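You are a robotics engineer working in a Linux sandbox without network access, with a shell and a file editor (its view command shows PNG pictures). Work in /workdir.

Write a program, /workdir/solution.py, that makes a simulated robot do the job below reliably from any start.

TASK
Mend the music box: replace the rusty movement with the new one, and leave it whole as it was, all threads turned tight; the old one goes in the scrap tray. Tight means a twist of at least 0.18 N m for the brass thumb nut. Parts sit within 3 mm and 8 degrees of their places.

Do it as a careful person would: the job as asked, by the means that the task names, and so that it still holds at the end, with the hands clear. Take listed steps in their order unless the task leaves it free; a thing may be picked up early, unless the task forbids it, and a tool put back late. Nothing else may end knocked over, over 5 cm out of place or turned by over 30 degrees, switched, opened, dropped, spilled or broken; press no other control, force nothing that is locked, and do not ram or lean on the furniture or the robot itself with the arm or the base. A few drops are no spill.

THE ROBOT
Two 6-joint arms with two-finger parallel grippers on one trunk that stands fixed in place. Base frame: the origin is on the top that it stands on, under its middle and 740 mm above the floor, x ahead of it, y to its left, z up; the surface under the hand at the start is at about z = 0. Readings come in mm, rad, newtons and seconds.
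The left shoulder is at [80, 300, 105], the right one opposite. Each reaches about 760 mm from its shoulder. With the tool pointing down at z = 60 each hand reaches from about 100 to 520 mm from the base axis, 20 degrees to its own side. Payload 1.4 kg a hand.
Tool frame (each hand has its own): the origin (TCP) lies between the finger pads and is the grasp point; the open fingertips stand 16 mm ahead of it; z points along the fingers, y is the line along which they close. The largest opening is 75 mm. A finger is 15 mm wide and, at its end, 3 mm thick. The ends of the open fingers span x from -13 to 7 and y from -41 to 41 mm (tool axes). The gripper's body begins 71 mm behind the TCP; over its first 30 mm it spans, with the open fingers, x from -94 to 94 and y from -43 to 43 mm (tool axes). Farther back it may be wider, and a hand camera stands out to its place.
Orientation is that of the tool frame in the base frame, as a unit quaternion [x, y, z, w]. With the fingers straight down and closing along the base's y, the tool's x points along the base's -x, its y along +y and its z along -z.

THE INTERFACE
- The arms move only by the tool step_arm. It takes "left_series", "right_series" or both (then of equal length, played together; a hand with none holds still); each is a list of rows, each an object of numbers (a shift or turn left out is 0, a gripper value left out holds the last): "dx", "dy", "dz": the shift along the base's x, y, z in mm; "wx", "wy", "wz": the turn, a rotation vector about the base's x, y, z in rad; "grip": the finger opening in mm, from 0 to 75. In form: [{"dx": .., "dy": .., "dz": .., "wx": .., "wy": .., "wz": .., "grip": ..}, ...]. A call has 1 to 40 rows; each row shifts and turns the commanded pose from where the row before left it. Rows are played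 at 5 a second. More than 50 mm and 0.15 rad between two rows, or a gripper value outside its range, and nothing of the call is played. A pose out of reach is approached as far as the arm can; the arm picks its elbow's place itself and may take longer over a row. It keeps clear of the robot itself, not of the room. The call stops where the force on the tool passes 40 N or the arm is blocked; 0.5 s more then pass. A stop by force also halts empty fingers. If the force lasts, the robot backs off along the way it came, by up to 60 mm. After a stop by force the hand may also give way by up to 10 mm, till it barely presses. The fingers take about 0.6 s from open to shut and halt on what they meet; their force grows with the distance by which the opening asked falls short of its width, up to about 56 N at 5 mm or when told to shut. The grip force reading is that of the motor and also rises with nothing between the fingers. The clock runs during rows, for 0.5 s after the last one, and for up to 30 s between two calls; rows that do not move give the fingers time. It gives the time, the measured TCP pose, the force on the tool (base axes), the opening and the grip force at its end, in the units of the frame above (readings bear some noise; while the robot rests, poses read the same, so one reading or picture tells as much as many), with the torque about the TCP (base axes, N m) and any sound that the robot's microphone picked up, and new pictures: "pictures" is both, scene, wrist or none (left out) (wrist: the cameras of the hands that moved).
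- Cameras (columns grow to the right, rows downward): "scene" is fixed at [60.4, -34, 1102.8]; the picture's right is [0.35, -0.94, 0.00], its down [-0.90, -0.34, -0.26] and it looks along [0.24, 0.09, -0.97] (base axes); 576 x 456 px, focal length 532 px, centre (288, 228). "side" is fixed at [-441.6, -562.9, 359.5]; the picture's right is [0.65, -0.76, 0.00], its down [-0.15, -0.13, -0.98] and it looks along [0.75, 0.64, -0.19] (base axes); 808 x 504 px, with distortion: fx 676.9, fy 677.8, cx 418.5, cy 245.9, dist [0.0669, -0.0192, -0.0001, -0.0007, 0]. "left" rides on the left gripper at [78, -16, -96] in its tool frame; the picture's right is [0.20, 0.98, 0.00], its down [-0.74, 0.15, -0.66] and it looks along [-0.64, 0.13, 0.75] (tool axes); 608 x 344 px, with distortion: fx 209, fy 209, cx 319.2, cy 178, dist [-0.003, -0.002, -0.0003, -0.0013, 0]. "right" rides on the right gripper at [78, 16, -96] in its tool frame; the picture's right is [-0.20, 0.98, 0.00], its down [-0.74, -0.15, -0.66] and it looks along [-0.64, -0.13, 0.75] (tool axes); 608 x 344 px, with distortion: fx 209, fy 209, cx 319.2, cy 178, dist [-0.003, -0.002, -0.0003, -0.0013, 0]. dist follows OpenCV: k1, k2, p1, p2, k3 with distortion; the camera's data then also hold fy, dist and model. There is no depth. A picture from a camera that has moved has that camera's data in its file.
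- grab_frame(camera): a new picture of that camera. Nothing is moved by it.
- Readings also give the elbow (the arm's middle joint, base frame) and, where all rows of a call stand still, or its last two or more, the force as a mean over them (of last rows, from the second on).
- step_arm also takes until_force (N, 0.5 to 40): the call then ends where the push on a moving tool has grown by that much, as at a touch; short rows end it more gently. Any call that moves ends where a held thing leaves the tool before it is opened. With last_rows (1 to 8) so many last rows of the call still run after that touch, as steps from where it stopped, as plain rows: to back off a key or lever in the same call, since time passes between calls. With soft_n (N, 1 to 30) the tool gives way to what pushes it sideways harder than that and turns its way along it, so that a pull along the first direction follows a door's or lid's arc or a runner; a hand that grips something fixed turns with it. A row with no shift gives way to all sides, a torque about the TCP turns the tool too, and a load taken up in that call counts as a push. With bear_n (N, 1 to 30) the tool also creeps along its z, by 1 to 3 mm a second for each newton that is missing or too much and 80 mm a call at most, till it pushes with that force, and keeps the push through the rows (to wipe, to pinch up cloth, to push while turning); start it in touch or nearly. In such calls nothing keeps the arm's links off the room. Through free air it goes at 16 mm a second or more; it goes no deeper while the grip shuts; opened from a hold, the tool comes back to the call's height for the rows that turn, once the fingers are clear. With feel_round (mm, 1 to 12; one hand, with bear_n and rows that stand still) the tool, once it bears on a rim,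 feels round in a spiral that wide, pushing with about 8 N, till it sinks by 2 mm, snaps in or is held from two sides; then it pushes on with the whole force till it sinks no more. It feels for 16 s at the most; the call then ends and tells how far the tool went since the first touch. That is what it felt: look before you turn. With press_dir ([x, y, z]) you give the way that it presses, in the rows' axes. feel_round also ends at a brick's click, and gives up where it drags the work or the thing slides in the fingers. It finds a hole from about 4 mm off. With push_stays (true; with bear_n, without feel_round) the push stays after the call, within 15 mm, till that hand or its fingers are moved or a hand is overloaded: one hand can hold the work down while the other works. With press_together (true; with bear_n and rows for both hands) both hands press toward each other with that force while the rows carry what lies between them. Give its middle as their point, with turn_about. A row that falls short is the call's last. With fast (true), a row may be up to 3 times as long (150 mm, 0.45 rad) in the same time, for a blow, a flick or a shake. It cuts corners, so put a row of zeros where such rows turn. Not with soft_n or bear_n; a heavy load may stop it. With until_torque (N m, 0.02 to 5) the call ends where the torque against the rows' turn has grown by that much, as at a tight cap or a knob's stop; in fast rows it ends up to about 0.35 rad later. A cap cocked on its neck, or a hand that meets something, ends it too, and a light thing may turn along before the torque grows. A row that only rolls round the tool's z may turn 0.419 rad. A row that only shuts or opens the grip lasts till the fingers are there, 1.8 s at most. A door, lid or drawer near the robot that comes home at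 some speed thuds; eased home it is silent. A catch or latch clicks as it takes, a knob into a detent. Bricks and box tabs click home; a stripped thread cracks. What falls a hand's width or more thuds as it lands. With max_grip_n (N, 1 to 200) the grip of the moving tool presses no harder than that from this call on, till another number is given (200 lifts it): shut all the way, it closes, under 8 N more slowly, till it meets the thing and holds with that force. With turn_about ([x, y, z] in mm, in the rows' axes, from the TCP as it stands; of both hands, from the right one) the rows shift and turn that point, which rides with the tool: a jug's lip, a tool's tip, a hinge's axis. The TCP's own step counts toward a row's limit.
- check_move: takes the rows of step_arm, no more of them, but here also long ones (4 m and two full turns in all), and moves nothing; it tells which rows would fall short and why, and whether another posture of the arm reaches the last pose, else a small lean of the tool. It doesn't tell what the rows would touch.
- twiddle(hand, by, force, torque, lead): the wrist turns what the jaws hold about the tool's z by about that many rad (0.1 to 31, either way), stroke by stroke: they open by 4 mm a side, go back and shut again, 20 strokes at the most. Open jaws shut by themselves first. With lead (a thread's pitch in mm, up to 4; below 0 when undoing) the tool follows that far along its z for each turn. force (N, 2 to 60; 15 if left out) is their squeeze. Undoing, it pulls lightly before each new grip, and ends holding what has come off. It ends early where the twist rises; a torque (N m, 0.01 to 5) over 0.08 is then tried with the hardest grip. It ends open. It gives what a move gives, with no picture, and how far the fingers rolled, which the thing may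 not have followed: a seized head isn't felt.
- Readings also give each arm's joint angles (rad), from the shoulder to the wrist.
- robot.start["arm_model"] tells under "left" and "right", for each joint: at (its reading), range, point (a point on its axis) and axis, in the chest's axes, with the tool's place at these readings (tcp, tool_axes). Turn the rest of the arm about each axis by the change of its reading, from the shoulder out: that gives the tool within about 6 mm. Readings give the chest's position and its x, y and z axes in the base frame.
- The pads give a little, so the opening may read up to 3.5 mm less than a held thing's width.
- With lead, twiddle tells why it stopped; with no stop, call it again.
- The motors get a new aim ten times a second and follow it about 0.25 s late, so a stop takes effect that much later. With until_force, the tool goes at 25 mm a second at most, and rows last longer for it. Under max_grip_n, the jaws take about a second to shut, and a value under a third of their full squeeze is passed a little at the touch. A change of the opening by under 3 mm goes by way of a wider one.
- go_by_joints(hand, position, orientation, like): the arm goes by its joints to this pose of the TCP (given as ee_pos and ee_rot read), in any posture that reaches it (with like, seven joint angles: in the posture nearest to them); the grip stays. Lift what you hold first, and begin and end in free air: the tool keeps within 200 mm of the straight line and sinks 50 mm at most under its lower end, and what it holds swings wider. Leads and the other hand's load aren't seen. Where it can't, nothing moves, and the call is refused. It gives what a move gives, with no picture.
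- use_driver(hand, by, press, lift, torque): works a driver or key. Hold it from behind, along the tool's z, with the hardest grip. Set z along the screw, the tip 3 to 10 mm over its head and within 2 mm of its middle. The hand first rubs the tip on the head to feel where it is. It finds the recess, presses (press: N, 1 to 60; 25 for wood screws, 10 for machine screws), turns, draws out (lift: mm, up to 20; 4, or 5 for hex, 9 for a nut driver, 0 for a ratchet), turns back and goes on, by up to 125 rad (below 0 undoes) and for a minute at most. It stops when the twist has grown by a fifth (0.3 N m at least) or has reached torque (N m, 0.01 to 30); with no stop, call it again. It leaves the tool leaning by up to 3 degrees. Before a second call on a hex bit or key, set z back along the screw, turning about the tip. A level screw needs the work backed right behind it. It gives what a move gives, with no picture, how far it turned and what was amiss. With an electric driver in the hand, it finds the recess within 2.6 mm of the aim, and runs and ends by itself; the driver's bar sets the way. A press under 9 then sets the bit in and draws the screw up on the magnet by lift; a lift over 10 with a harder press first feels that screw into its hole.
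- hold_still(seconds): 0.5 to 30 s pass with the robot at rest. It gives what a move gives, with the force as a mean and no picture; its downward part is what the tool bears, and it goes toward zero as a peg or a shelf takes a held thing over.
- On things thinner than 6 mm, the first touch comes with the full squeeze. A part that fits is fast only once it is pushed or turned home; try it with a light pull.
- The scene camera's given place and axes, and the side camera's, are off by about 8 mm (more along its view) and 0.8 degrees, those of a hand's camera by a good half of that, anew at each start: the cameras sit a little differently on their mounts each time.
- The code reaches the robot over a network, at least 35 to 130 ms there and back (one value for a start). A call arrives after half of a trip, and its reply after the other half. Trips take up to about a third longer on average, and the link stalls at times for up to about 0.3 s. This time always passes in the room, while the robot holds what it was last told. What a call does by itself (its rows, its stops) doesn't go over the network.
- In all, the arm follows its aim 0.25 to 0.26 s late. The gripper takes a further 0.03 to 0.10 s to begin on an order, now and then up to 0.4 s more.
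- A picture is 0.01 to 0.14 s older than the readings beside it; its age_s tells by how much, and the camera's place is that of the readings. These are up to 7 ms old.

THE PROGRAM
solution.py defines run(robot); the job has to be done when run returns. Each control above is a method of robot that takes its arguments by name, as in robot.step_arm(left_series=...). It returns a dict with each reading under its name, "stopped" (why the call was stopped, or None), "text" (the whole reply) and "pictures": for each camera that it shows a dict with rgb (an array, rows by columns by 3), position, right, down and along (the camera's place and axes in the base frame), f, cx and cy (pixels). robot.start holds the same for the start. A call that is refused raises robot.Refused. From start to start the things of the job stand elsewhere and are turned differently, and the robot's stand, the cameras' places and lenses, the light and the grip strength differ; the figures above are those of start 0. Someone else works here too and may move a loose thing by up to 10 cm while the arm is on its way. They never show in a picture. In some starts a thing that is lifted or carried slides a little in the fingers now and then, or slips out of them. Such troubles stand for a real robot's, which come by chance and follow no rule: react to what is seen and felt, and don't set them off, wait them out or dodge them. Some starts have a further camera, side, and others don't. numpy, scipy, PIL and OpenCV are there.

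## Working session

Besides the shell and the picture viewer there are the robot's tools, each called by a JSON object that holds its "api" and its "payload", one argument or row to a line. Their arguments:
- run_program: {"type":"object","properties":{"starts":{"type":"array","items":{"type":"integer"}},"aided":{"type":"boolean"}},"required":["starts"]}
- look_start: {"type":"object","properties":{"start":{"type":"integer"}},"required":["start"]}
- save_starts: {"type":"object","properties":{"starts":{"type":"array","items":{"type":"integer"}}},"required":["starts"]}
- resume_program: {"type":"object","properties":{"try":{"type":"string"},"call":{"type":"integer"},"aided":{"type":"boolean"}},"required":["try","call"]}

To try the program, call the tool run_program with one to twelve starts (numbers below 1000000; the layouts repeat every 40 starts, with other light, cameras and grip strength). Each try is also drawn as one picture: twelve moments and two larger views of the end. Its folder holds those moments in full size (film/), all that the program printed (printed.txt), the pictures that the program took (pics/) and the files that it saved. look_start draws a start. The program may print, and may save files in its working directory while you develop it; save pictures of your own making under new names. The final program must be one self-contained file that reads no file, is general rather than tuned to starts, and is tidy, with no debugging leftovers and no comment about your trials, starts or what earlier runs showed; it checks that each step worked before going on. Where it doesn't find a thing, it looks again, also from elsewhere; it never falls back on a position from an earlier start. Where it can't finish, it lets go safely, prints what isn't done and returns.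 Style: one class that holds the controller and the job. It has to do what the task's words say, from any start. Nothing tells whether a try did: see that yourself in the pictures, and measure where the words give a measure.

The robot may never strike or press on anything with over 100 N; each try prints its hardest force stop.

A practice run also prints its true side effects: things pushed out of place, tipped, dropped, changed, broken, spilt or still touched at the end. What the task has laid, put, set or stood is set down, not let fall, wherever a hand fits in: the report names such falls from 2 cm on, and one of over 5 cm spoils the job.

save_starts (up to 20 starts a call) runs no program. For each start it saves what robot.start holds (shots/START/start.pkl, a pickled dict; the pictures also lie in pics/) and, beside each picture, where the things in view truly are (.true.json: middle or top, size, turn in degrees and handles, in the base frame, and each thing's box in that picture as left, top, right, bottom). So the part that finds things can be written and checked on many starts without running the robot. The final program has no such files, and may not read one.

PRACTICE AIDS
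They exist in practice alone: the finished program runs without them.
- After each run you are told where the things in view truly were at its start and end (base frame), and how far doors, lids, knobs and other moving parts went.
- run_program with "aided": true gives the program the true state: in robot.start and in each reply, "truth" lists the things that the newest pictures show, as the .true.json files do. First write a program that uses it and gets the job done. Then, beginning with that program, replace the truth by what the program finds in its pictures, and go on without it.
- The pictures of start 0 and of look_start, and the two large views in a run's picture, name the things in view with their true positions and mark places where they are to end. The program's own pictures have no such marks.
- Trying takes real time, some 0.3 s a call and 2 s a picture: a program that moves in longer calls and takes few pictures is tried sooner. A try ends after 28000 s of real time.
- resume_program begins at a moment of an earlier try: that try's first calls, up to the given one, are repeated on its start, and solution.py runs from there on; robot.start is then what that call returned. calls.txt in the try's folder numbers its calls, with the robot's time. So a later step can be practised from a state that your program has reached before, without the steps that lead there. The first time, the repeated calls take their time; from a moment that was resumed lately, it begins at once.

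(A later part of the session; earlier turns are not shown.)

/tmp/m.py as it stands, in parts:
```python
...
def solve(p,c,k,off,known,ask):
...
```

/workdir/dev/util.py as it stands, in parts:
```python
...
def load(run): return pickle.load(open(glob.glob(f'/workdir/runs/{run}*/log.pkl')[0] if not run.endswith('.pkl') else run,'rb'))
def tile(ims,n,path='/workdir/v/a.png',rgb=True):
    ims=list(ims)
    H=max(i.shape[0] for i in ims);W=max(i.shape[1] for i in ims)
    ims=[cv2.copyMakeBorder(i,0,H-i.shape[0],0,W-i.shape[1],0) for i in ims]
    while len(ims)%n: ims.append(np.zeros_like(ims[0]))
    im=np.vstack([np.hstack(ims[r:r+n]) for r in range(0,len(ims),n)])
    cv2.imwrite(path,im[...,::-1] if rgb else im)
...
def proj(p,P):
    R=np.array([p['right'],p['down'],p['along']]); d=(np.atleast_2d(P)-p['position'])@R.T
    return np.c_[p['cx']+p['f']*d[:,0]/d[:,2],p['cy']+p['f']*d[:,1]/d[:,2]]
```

View /workdir/v/a.png

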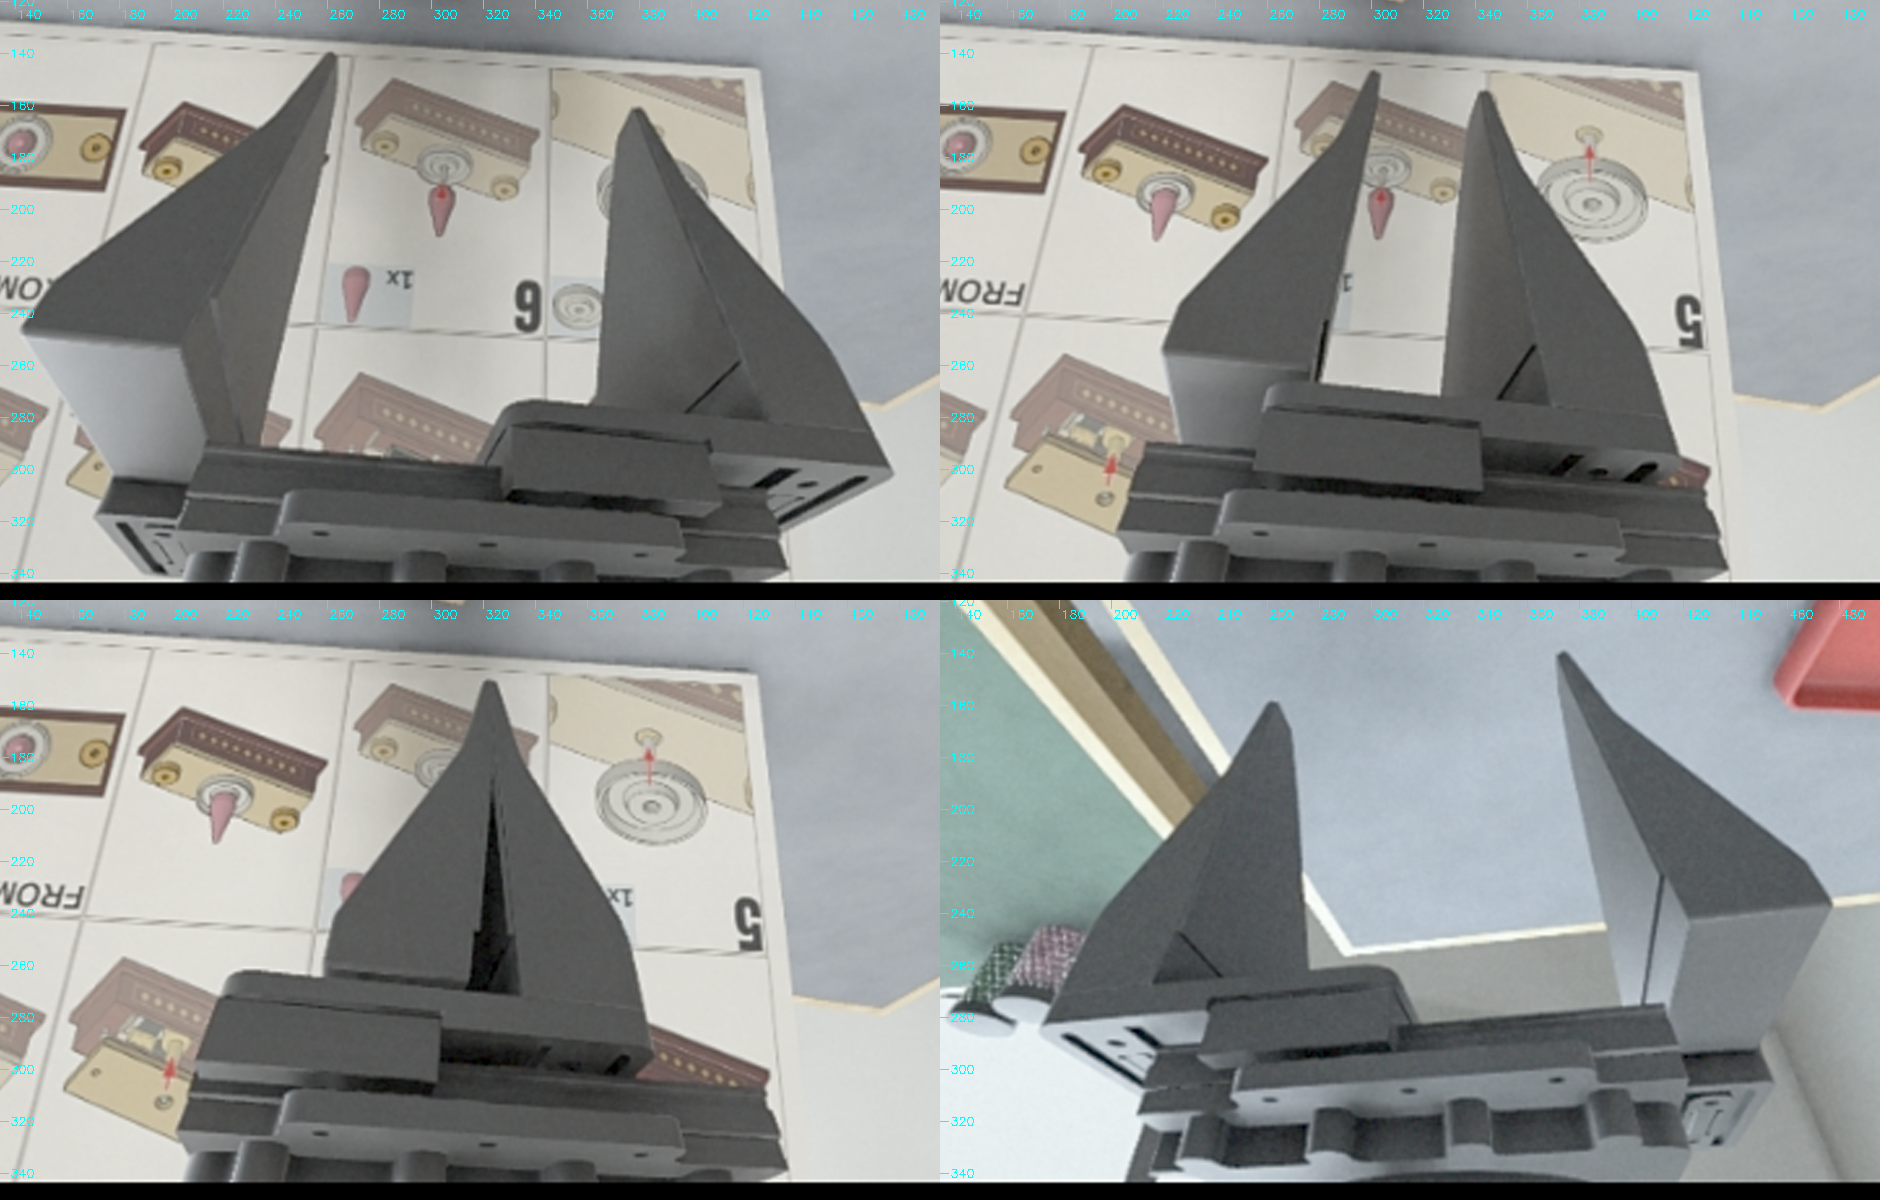

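```bash
cd /workdir; cat > dev/vis.py <<'EOF'
import cv2
import numpy as np
from scipy.spatial.transform import Rotation

# ---------------------------------------------------------------- poses

UP = np.array([0.0, 0.0, 1.0])


def turn(vector):
    return cv2.Rodrigues(np.asarray(vector, float))[0]


def turn_of(matrix):
    return Rotation.from_matrix(matrix[:3, :3]).as_rotvec()


def pose(place=(0, 0, 0), axes=None):
    out = np.eye(4)
    out[:3, 3] = place
    if axes is not None:
        out[:3, :3] = axes
    return out


def nudge(step):
    return pose(step[:3], turn(step[3:]))


def step_of(move):
    return np.r_[move[:3, 3], turn_of(move)]


def inv(frame):
    return pose(-frame[:3, :3].T @ frame[:3, 3], frame[:3, :3].T)


def apply(frame, points):
    return np.asarray(points, float) @ frame[:3, :3].T + frame[:3, 3]


def unit(vectors):
    return vectors / (np.linalg.norm(vectors, axis=-1, keepdims=True) + 1e-9)


# ---------------------------------------------------------------- shapes

PAINTS = dict(table=(118, 120, 126), board=(185, 160, 118), fence=(45, 88, 64), case=(72, 34, 30),
              cover=(230, 212, 168), brass=(195, 155, 52), pink=(195, 130, 148), finger=(34, 34, 34),
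              tray=(190, 55, 50), mat=(120, 160, 195), dark=(55, 55, 60), screw=(215, 215, 215),
              metal=(150, 150, 150), mask=(0, 0, 0))
PAINT = {name: index for index, name in enumerate(PAINTS)}


def tint(rgb):
    """Log brightness and two log colour ratios, so that a colour cast drops out of differences."""
    mix = np.array([[0.2, 1, 0.5], [0.2, -1, 0.5], [0.2, 0, -1]], np.float32)
    return np.log(np.asarray(rgb, np.float32) + 20) @ mix


TINTS = tint(list(PAINTS.values()))


def block(x0, x1, y0, y1, z0, z1, paint):
    ring = [(x0, y0), (x1, y0), (x1, y1), (x0, y1)]
    return [(x, y, z0) for x, y in ring], [(x, y, z1) for x, y in ring], paint


def turned(r0, r1, z0, z1, paint, x=0.0, y=0.0, sides=24):
    angles = np.arange(sides) * 2 * np.pi / sides
    ring = np.c_[np.cos(angles), np.sin(angles), np.zeros(sides)] * (1 + 3.3 / sides ** 2)
    return ring * r0 + (x, y, z0), ring * r1 + (x, y, z1), paint


def shape(solids):
    """Faces and edges of a union of convex solids, each given as two rings of corners and a paint."""
    normals, offsets, first, paints, patches, ends, sides, sharp = [], [], [], [], [], [], [], []
    for lower, upper, paint in solids:
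        lower, upper = np.asarray(lower, float), np.asarray(upper, float)
        n, base = len(lower), len(paints)
        after = np.roll(np.arange(n), -1)
        normal = unit(np.vstack([np.cross(upper[after] - lower, upper - lower[after]),
                                 np.cross(lower[1] - lower[0], lower[2] - lower[1]),
                                 np.cross(upper[1] - upper[0], upper[2] - upper[1])]))
        centres = np.vstack([(lower + upper + lower[after] + upper[after]) / 4, lower[0], upper[0]])
        normal *= np.sign(((centres - (lower + upper).mean(0) / 2) * normal).sum(1))[:, None]
        first.append(base)
        normals.append(normal)
        offsets.append((normal * centres).sum(1))
        paints += [PAINT[paint]] * (n + 2)
        walls = base + np.arange(n)
        patches += list(walls if n == 4 else [base] * n) + [base + n, base + n + 1]
        ends += [np.stack([lower, lower[after]], 1), np.stack([upper, upper[after]], 1),
                 np.stack([lower[after], upper[after]], 1)]
        sides += [np.c_[walls, [base + n] * n], np.c_[walls, [base + n + 1] * n], np.c_[walls, walls[after]]]
        sharp += [True] * (2 * n) + [n == 4] * n
    return dict(normals=np.vstack(normals), offsets=np.concatenate(offsets), first=np.array(first),
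                paints=np.array(paints), patches=np.array(patches), ends=np.vstack(ends),
                sides=np.vstack(sides), sharp=np.array(sharp))


def cast(things, rays):
    """Depth, paint and patch of what rays from the camera meet first; things are (shape, pose in the camera)."""
    depth = np.full(len(rays), np.inf)
    paint = np.full(len(rays), PAINT["table"])
    patch = np.full(len(rays), -1)
    for number, (body, frame) in enumerate(things):
        slope = (rays @ (frame[:3, :3] @ body["normals"].T)).astype(np.float32) + 1e-12
        reach = (body["offsets"] - body["normals"] @ inv(frame)[:3, 3]).astype(np.float32) / slope
        enter = np.where(slope < 0, reach, -np.inf)
        near = np.maximum.reduceat(enter, body["first"], axis=1)
        far = np.minimum.reduceat(np.where(slope > 0, reach, np.inf), body["first"], axis=1)
        near = np.where((near < far) & (near > 0), near, np.inf).min(1)
        hit = near < depth
        face = (enter[hit] == near[hit, None]).argmax(1)
        depth[hit], paint[hit], patch[hit] = near[hit], body["paints"][face], body["patches"][face] + 10000 * number
    return depth, paint, patch


# ---------------------------------------------------------------- fitting shapes to pictures

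def view_of(picture):
    """A picture made ready for measuring: free of distortion, with its camera's pose as read."""
    lens = np.array([[picture["f"], 0, picture["cx"]], [0, picture.get("fy", picture["f"]), picture["cy"]], [0, 0, 1]])
    rgb = np.asarray(picture["rgb"], np.float32)
    if "dist" in picture:
        maps = cv2.initUndistortRectifyMap(lens, np.asarray(picture["dist"]), None, lens, rgb.shape[1::-1], cv2.CV_32F)
        rgb = np.clip(cv2.remap(rgb, *maps, cv2.INTER_CUBIC, borderMode=cv2.BORDER_REPLICATE), 0, 255)
    rgb = cv2.GaussianBlur(rgb, (0, 0), 0.6)
    axes = Rotation.from_matrix(np.array([picture["right"], picture["down"], picture["along"]]).T).as_matrix()
    return dict(rgb=rgb, tint=tint(rgb), focal=np.diag(lens)[:2], centre=lens[:2, 2],
                frame=pose(picture["position"], axes))


def pixels(view, points):
    return points[..., :2] / np.maximum(points[..., 2:], 1.0) * view["focal"] + view["centre"]


def rays(view, uv):
    flat = (np.asarray(uv, float) - view["centre"]) / view["focal"]
    return np.concatenate([flat, np.ones_like(flat[..., :1])], -1)


def inside(view, uv, rim=4):
    return ((uv > rim) & (uv < np.array(view["rgb"].shape[1::-1]) - 1 - rim)).all(-1)


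def sample(image, uv):
    return cv2.remap(image, uv.astype(np.float32), None, cv2.INTER_LINEAR, borderMode=cv2.BORDER_REPLICATE)


def outline(view, body, frame, others=(), spacing=3.0, clear=2.0):
    """Points on the edges of a shape that should show cleanly, with the change of colour expected across each."""
    eye = inv(frame)[:3, 3]
    facing = (body["normals"] @ eye > body["offsets"])[body["sides"]]
    edges = np.flatnonzero((facing[:, 0] != facing[:, 1]) | (facing.all(1) & body["sharp"]))
    span = pixels(view, apply(frame, body["ends"][edges]))
    counts = np.clip(np.round(np.linalg.norm(span[:, 1] - span[:, 0], axis=1) / spacing), 1, 120).astype(int)
    edge = np.repeat(edges, counts)
    share = np.concatenate([(np.arange(n) + 0.5) / n for n in counts])
    along = body["ends"][edge, 1] - body["ends"][edge, 0]
    points = body["ends"][edge, 0] + along * share[:, None]
    seen = apply(frame, points)
    uv = pixels(view, seen)
    normal = unit(pixels(view, apply(frame, points + unit(along) * 0.1)) - uv)[:, ::-1] * (1, -1)
    things = [(body, frame)] + list(others)
    keep = np.flatnonzero(inside(view, uv) & (seen[:, 2] > 20))
    keep = keep[cast(things, rays(view, uv[keep]))[0] > seen[keep, 2] - 0.5]
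    beside = uv[keep, None] + normal[keep, None] * np.array([-clear, -0.2, 0.2, clear])[:, None]
    _, paint, patch = (a.reshape(-1, 4) for a in cast(things, rays(view, beside.reshape(-1, 2))))
    clean = (patch[:, 0] == patch[:, 1]) & (patch[:, 2] == patch[:, 3]) & (patch[:, 1] != patch[:, 2])
    clean &= (paint != PAINT["mask"]).all(1)
    keep, paint = keep[clean], paint[clean]
    change = TINTS[paint[:, 2]] - TINTS[paint[:, 1]]
    change[(paint == PAINT["metal"]).any(1)] = 0
    return dict(points=points[keep], normal=normal[keep], change=change, edge=edge[keep], share=share[keep])


def likeness(steps, change):
    """From 0 to 1: how well colour steps (.., points, 3) agree with the expected ones; none expected suits any."""
    size = np.linalg.norm(change, axis=-1)
    total = np.linalg.norm(steps, axis=-1)
    along = (steps * unit(change)).sum(-1)
    signed = (along - 0.4 * np.sqrt(np.maximum(total ** 2 - along ** 2, 0))) / (0.1 + 0.3 * size)
    return np.where(size > 0.05, np.tanh(np.maximum(signed, 0)), 0.5 * np.tanh(total / 0.2))


def search(view, marks, frames, blur=1.5):
    """The mean likeness of an outline at each of many poses."""
    if blur not in view:
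        view[blur] = cv2.GaussianBlur(view["tint"], (0, 0), blur)
    uv = pixels(view, marks["points"] @ frames[:, :3, :3].transpose(0, 2, 1) + frames[:, None, :3, 3])
    reach = marks["normal"] * (blur + 0.5)
    steps = sample(view[blur], uv + reach) - sample(view[blur], uv - reach)
    return (likeness(steps, marks["change"]) * inside(view, uv, 2)).mean(1)


def find_edges(view, marks, frame, reach):
    """For each point of an outline: where its edge lies in the picture, and how sure that is."""
    uv = pixels(view, apply(frame, marks["points"]))
    normal = marks["normal"]
    offsets = np.arange(-reach - 1.5, reach + 1.6, 0.5)
    line = uv[None] + offsets[:, None, None] * normal
    aside = normal[:, ::-1] * (1, -1)
    rgb = (sample(view["rgb"], line - aside) + sample(view["rgb"], line) + sample(view["rgb"], line + aside)) / 3
    tints = tint(rgb)
    like = likeness(tints[6:] - tints[:-6], marks["change"])
    slope = np.linalg.norm(rgb[2:] - rgb[:-2], axis=-1)
    before, middle, after = slope[1:-3], slope[2:-2], slope[3:-1]
    peak = (middle >= before) & (middle > after)
    merit = peak * like * np.sqrt(middle) * np.exp(-0.7 * (offsets[3:-3, None] / reach) ** 2)
    best = merit.argmax(0), np.arange(len(uv))
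    fine = 0.25 * (before[best] - after[best]) / np.minimum(before[best] - 2 * middle[best] + after[best], -1e-6)
    weight = peak[best] * like[best] * np.tanh(middle[best] / 12)
    return uv + (offsets[3:-3][best[0]] + np.clip(fine, -0.5, 0.5))[:, None] * normal, weight


def edge_rows(view, marks, frame, found):
    """Misses across the edges in pixels, and their change with a small step of the shape in its own axes."""
    seen = apply(frame, marks["points"])
    miss = ((found - pixels(view, seen)) * marks["normal"]).sum(1)
    pull = marks["normal"] * view["focal"] / seen[:, 2:]
    pull = np.c_[pull, -(pull * seen[:, :2]).sum(1) / seen[:, 2]] @ frame[:3, :3]
    return miss, np.c_[pull, np.cross(marks["points"], pull)]


def fit(sights, frame, spread, reaches=(5, 3, 2, 2), prior=None):
    """Pose of one thing from sights (view, shape, camera pose, other things in the camera); also its spread and merit."""
    prior = frame if prior is None else prior
    stiffness = np.diag(1 / np.square(spread))
    for reach in reaches:
        data = []
        for view, body, camera, others in sights:
            marks = outline(view, body, inv(camera) @ frame, others)
            if len(marks["points"]) >= 8:
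                data.append((view, marks, inv(camera), *find_edges(view, marks, inv(camera) @ frame, reach)))
        if not data:
            return prior, np.asarray(spread, float), 0.0
        for _ in range(4):
            parts = [edge_rows(view, marks, back @ frame, found) for view, marks, back, found, _ in data]
            miss, rows = np.concatenate([p[0] for p in parts]), np.vstack([p[1] for p in parts])
            weight = np.concatenate([d[4] for d in data]) / (1 + (miss / (0.25 * reach)) ** 2) ** 2
            normal = rows.T @ (rows * weight[:, None]) + stiffness
            frame = frame @ nudge(np.linalg.solve(normal, rows.T @ (weight * miss) + stiffness @ step_of(inv(frame) @ prior)))
    return frame, np.sqrt(np.diag(np.linalg.inv(normal))), float(weight.mean())
EOF
cat > dev/geo.py <<'EOF'
from vis import *
G=dict(bx=58,by=115,bz=14,sx=48,sy=105,sr=4,sz=15,fo=52,fi=40,fl=70,fz=22,eo=99,ei=86,el=30,px=39,py=85,pz=22,wx=31,wy=81,cx=29,cy=79,nr=13,nz=66,cr=7,dr=27,dz0=63.5,dz1=75.5,k1=12,kz=85,k2=3,kz2=129)
def board(g): 
    return [block(-g['bx'],g['bx'],-g['by'],g['by'],0,g['bz'],'board')]+[turned(g['sr'],g['sr'],g['bz']-1,g['sz'],'screw',a*g['sx'],b*g['sy'],12) for a in (-1,1) for b in (-1,1)]+[block(a*g['fi'],a*g['fo'],-g['fl'],g['fl'],g['bz'],g['fz'],'fence') for a in (-1,1)]+[block(-g['el'],g['el'],a*g['ei'],a*g['eo'],g['bz'],g['fz'],'fence') for a in (-1,1)]
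def case(g): return [block(-g['px'],g['px'],-g['py'],g['py'],14,g['pz'],'case'),block(-g['wx'],g['wx'],-g['wy'],g['wy'],g['pz'],54,'case')]
def top(g):
    s=[block(-g['cx'],g['cx'],-g['cy'],g['cy'],54,62,'cover')]
    for y in (-67,67): s+=[turned(g['cr'],g['cr'],62,g['nz'],'brass',0,y,12),turned(g['nr'],g['nr'],g['nz'],76,'brass',0,y)]
    s+=[turned(g['dr'],g['dr'],g['dz0'],g['dz1'],'metal'),turned(12,g['k1'],75.5,g['kz'],'pink'),turned(g['k1'],g['k2'],g['kz'],g['kz2'],'pink')]
    return s
def whole(g): return shape(board(g)+case(g)+top(g))
F=dict(z0=16,a0=7,b0=-5,t0=2.5,z1=-2,a1=7,t1=6,z2=-35,a2=7,t2=22,b2=-55,i2=1.5)
def fingers(f,w,paint='finger'):
    out=[]
    b1=f['b0']+(f['b2']-f['b0'])*(f['z1']-f['z0'])/(f['z2']-f['z0'])
    for s in (-1,1):
        ring=lambda z,a,b,t:[(b,s*w/2,z),(a,s*w/2,z),(a,s*(w/2+t),z),(b,s*(w/2+t),z)]
        r0=ring(f['z0'],f['a0'],f['b0'],f['t0']); r1=ring(f['z1'],f['a1'],b1,f['t1']); r2=ring(f['z2'],f['a2'],f['b2'],f['t2'])
        out+=[(r0,r1,paint),(r1,r2,paint)]
    return out
def handmask(w):
    return [block(-110,12,-w/2-32,w/2+32,-75,-33,'mask')]
def draw(view,body,frame,others=(),k=2,im=None,col=(0,255,0),reach=2):
    if im is None: im=cv2.resize((255*(view['rgb']/255)**0.8).astype(np.uint8),None,fx=k,fy=k,interpolation=cv2.INTER_CUBIC)
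    m=outline(view,body,frame,others)
    if len(m['points'])==0: return im
    uv=pixels(view,apply(frame,m['points'])); fo,w=find_edges(view,m,frame,reach)
    for a,b,c in zip(uv,fo,w):
        good=c>0.2 and np.linalg.norm(a-b)<0.7
        cv2.circle(im,tuple(np.round(((a+0.5)*k-0.5)*16).astype(int)),14,col if good else (255,0,255),-1,cv2.LINE_AA,4)
    return im
def cam_search(view,body,frame,others,px=40,step=2.5,rolls=(0,),blur=1.5):
    m=outline(view,body,frame,others,spacing=6,clear=1.0)
    a=np.arange(-px,px+.1,step)/view['focal'][0]
    R=Rotation.from_rotvec([(i,j,r) for i in a for j in a for r in rolls]).as_matrix()
    fr=np.tile(np.eye(4),(len(R),1,1)); fr[:,:3,:3]=R; fr=fr@frame
    sc=search(view,m,fr,blur); return fr[sc.argmax()],sc.max()
EOF
cat > /tmp/t.py <<'EOF'
import sys; sys.path.insert(0,'/workdir/dev')
from util import *
from geo import *
B=whole(G); out=[]; ims=[]
for run in ('004_start38','004_start19','004_start7','004_start2'):
  L=load(run); c=[t for t in L[0][4]['truth'] if t['name']=='music box case'] or [t for l in L for t in l[4]['truth'] if t['name']=='music box case']
  W=pose([c[0]['centre'][0],c[0]['centre'][1],0])
  for tag,h,cp,cR,res in L:
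    if tag!='view': continue
    t0=time.time()
    v=view_of(res['pictures'][h]); tool=pose(res[h+'_ee_pos'],Rot.from_quat(res[h+'_ee_rot']).as_matrix())
    w=res[h+'_grip_width']
    oth=[(shape(fingers(F,w,'mask')+handmask(w)),inv(v['frame'])@tool)]
    f0=inv(v['frame'])@W
    f1,sc=cam_search(v,B,f0,oth,rolls=(-0.06,0,0.06)); t1=time.time()
    f2,sd,q=fit([(v,B,np.eye(4),oth)],f1,[20,20,20,.2,.2,.2],(8,6,4,3,2,2))
    cam=W@inv(f2)
    print(run,h,'%.2f %.2f'%(sc,q),cam[:3,3]-v['frame'][:3,3],np.degrees(turn_of(cam@inv(v['frame']))),'%.2f %.2f'%(t1-t0,time.time()-t1))
    out.append(dict(run=run,h=h,res=res,W=W,frame=f2,oth=oth,q=q))
    if len(out)%21==2: ims.append(draw(v,B,f2,oth)[:450,150:1100])
pickle.dump(out,open('/workdir/dev/views.pkl','wb'))
tile(ims,2)
EOF
python3 /tmp/t.py | awk 'NR%3==1'
```

```text
004_start38 left 0.46 0.21 [-9.36 -5.11  0.41] [-1.02 -2.01  2.31] 0.31 0.13
004_start38 left 0.44 0.20 [-8.49 -2.35  3.45] [-1.54  0.54  2.34] 0.20 0.12
004_start38 left 0.41 0.24 [-8.13  1.2  -1.01] [-2.03  0.24  1.94] 0.20 0.11
004_start38 left 0.45 0.15 [-10.01  -4.01   0.1 ] [-1.44 -1.48  2.73] 0.20 0.12
004_start19 left 0.41 0.17 [1.93 6.21 2.97] [ 0.94 -0.31 -3.  ] 0.20 0.10
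004_start19 left 0.45 0.23 [8.05 5.91 2.18] [ 0.84  0.1  -3.13] 0.21 0.11
004_start19 left 0.42 0.25 [6.39 1.46 3.54] [ 1.37  0.42 -3.22] 0.18 0.11
004_start19 left 0.46 0.21 [7.72 5.09 2.92] [ 0.47  0.9  -3.47] 0.24 0.11
004_start19 right 0.40 0.14 [-15.5    6.5   -2.12] [ 2.16 -1.25 -0.49] 0.19 0.12
004_start19 right 0.39 0.14 [-13.15   1.51   0.83] [ 2.82 -1.14 -0.18] 0.18 0.10
004_start19 right 0.35 0.17 [-14.57   2.84  -2.33] [ 2.24 -1.12 -0.51] 0.15 0.10
004_start19 right 0.38 0.16 [-16.29   7.03  -1.08] [ 2.   -1.54 -0.25] 0.18 0.10
004_start7 left 0.42 0.18 [ 1.74  2.85 -2.46] [ 2.49 -0.14  0.13] 0.24 0.11
004_start7 left 0.42 0.18 [ 3.75  1.91 -1.71] [ 3.17 -0.04  0.57] 0.19 0.11
004_start7 left 0.40 0.22 [10.37  2.92 -6.84] [ 4.26  0.88 -0.03] 0.17 0.10
004_start7 left 0.41 0.17 [ 9.49  5.15 -8.7 ] [ 4.44 -0.4  -0.75] 0.15 0.10
004_start7 right 0.40 0.14 [ 3.79  0.49 -5.58] [-1.18  3.62 -2.45] 0.20 0.13
004_start7 right 0.43 0.13 [-1.17 -0.03 -6.37] [-2.21  2.08 -3.34] 0.18 0.12
004_start7 right 0.40 0.15 [  4.57   1.14 -10.77] [-1.55  1.07 -3.55] 0.17 0.11
004_start7 right 0.39 0.17 [  0.11   3.03 -11.83] [-1.82  0.94 -2.77] 0.20 0.11
004_start2 left 0.39 0.16 [-10.68   2.64   2.13] [ 0.09 -1.08  3.07] 0.20 0.10
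004_start2 left 0.43 0.18 [-7.38  2.57  0.25] [-0.04 -0.77  2.48] 0.16 0.10
004_start2 left 0.39 0.30 [-2.05  6.54 -0.35] [-0.6   0.47  2.45] 0.15 0.09
004_start2 left 0.39 0.18 [-7.48  5.39  4.52] [-0.33 -0.41  3.24] 0.14 0.11
004_start2 right 0.43 0.29 [-6.05 -1.11 -1.91] [ 1.03 -0.66  0.65] 0.24 0.11
004_start2 right 0.46 0.22 [-11.19   0.49   1.68] [ 0.29 -0.09  0.72] 0.19 0.11
004_start2 right 0.45 0.23 [-11.85   0.82   2.17] [ 0.36 -0.51  0.53] 0.19 0.10
004_start2 right 0.49 0.20 [-9.59 -4.47 -5.08] [ 1.41 -1.56  0.74] 0.20 0.11
```

View /workdir/v/a.png

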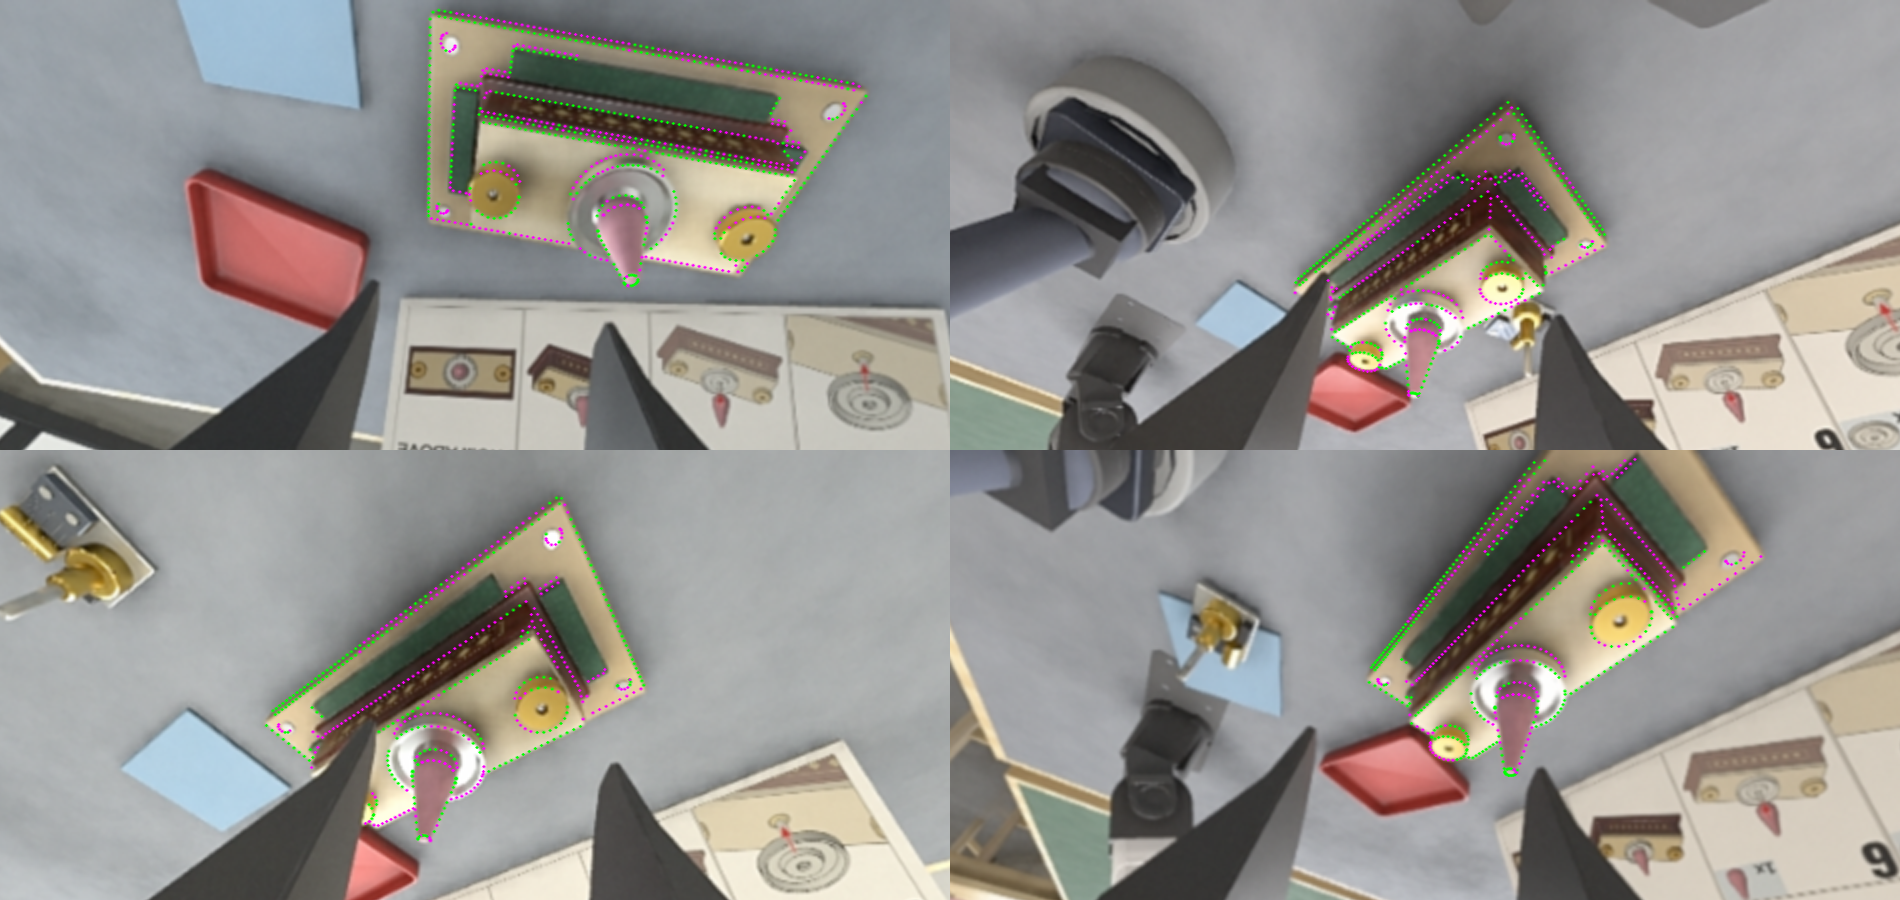

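```bash
cd /workdir; python3 - <<'EOF'
s=open('dev/vis.py').read()
s=s.replace("""        patches += list(walls if n == 4 else [base] * n) + [base + n, base + n + 1]
""","""        own = list(walls if n == 4 else [base] * n) + [base + n, base + n + 1]
        patches += [1000 + PAINT[paint]] * (n + 2) if paint in PLAIN else own
""")
s=s.replace("""PAINT = {name""","""PLAIN = ("fence", "case", "finger", "dark", "pink")
PAINT = {name""")
open('dev/vis.py','w').write(s)
EOF
cat >> dev/geo.py <<'EOF'
def bundle(items,build,g,keys,iters=6,reaches=(3,2,2,2,2,2,2,2,2,2),gsd=3.0,spread=(20,20,20,.2,.2,.2),verbose=True):
    """items: dict(view,frame,oth,arg[,prior,spread]); build(g,arg)->shape. items may share a pose through 'group'."""
    g=dict(g); K=len(keys)
    for it in range(iters):
        reach=reaches[min(it,len(reaches)-1)]; cache={}; groups={}
        for n,I in enumerate(items):
            a=I.get('arg')
            if a not in cache:
                B=build(g,a); cache[a]=(B,[(build(dict(g,**{k:g[k]+0.01}),a)['ends']-B['ends'])/0.01 for k in keys])
            B,dE=cache[a]; v=I['view']; fr=I['frame']
            m=outline(v,B,fr,I['oth'])
            if len(m['points'])<8: continue
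            fo,w=find_edges(v,m,fr,reach); miss,rows=edge_rows(v,m,fr,fo)
            w=w/(1+(miss/(0.3*reach))**2)**2
            sh=m['share'][:,None]
            Jg=np.stack([((d[m['edge'],0]*(1-sh)+d[m['edge'],1]*sh)*rows[:,:3]).sum(1) for d in dE],1)
            groups.setdefault(I.get('group',n),[]).append((I,miss,rows,Jg,w))
        S=np.eye(K)/gsd**2; b=np.zeros(K); back=[]; ws=[]
        for gr in groups.values():
            miss,rows,Jg,w=[np.concatenate([e[i] for e in gr]) for i in (1,2,3,4)]; I=gr[0][0]; ws.append(w.mean())
            P=np.diag(1/np.square(I.get('spread',spread)))
            A=rows.T@(rows*w[:,None])+P; C=rows.T@(Jg*w[:,None]); r=rows.T@(w*miss)
            if 'prior' in I: r=r+P@step_of(inv(I['frame'])@I['prior'])
            Ai=np.linalg.inv(A); S+=Jg.T@(Jg*w[:,None])-C.T@Ai@C; b+=Jg.T@(w*miss)-C.T@Ai@r; back.append((gr,Ai,C,r))
        d=np.linalg.solve(S,b)
        for k,x in zip(keys,d): g[k]+=x
        for gr,Ai,C,r in back:
            st=nudge(Ai@(r-C@d))
            for e in gr: e[0]['frame']=e[0]['frame']@st
        if verbose: print(it,'merit %.3f'%np.mean(ws),'max step %.2f'%np.abs(d).max())
    sd=np.sqrt(np.diag(np.linalg.inv(S)))
    print(', '.join('%s=%.2f(%.2f)'%(k,g[k],s) for k,s in zip(keys,sd)))
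    return g
EOF
cat > /tmp/t.py <<'EOF'
import sys; sys.path.insert(0,'/workdir/dev')
from util import *
from geo import *
out=pickle.load(open('/workdir/dev/views.pkl','rb'))
for o in out: o['view']=view_of(o['res']['pictures'][o['h']])
keys=[k for k in G if k not in ('sz',)]
g=bundle(out,lambda g,a:whole(g),G,keys,iters=14,verbose=False)
B=whole(g)
tile([draw(o['view'],B,o['frame'],o['oth'],k=3)[:560,450:1400] for o in (out[1],out[5],out[22],out[64])],2)
for o in out: del o['view']
pickle.dump(out,open('/workdir/dev/views.pkl','wb')); pickle.dump(g,open('/workdir/dev/g.pkl','wb'))
EOF
time python3 /tmp/t.py
```

```text
bx=59.86(0.05), by=115.06(0.09), bz=13.24(0.08), sx=48.19(0.07), sy=103.43(0.09), sr=3.70(0.04), fo=51.79(0.05), fi=40.02(0.06), fl=69.83(0.09), fz=22.39(0.11), eo=100.08(0.08), ei=86.07(0.09), el=29.64(0.07), px=38.38(0.07), py=84.58(0.10), pz=20.85(0.24), wx=31.80(0.10), wy=79.36(0.07), cx=29.14(0.03), cy=79.37(0.06), nr=12.48(0.04), nz=66.52(0.12), cr=6.05(3.00), dr=27.20(0.05), dz0=66.86(0.15), dz1=75.49(0.11), k1=12.12(0.09), kz=85.33(0.60), k2=2.78(0.10), kz2=129.95(0.19)
real	0m25.682s
user	0m47.609s
sys	0m2.034s
```

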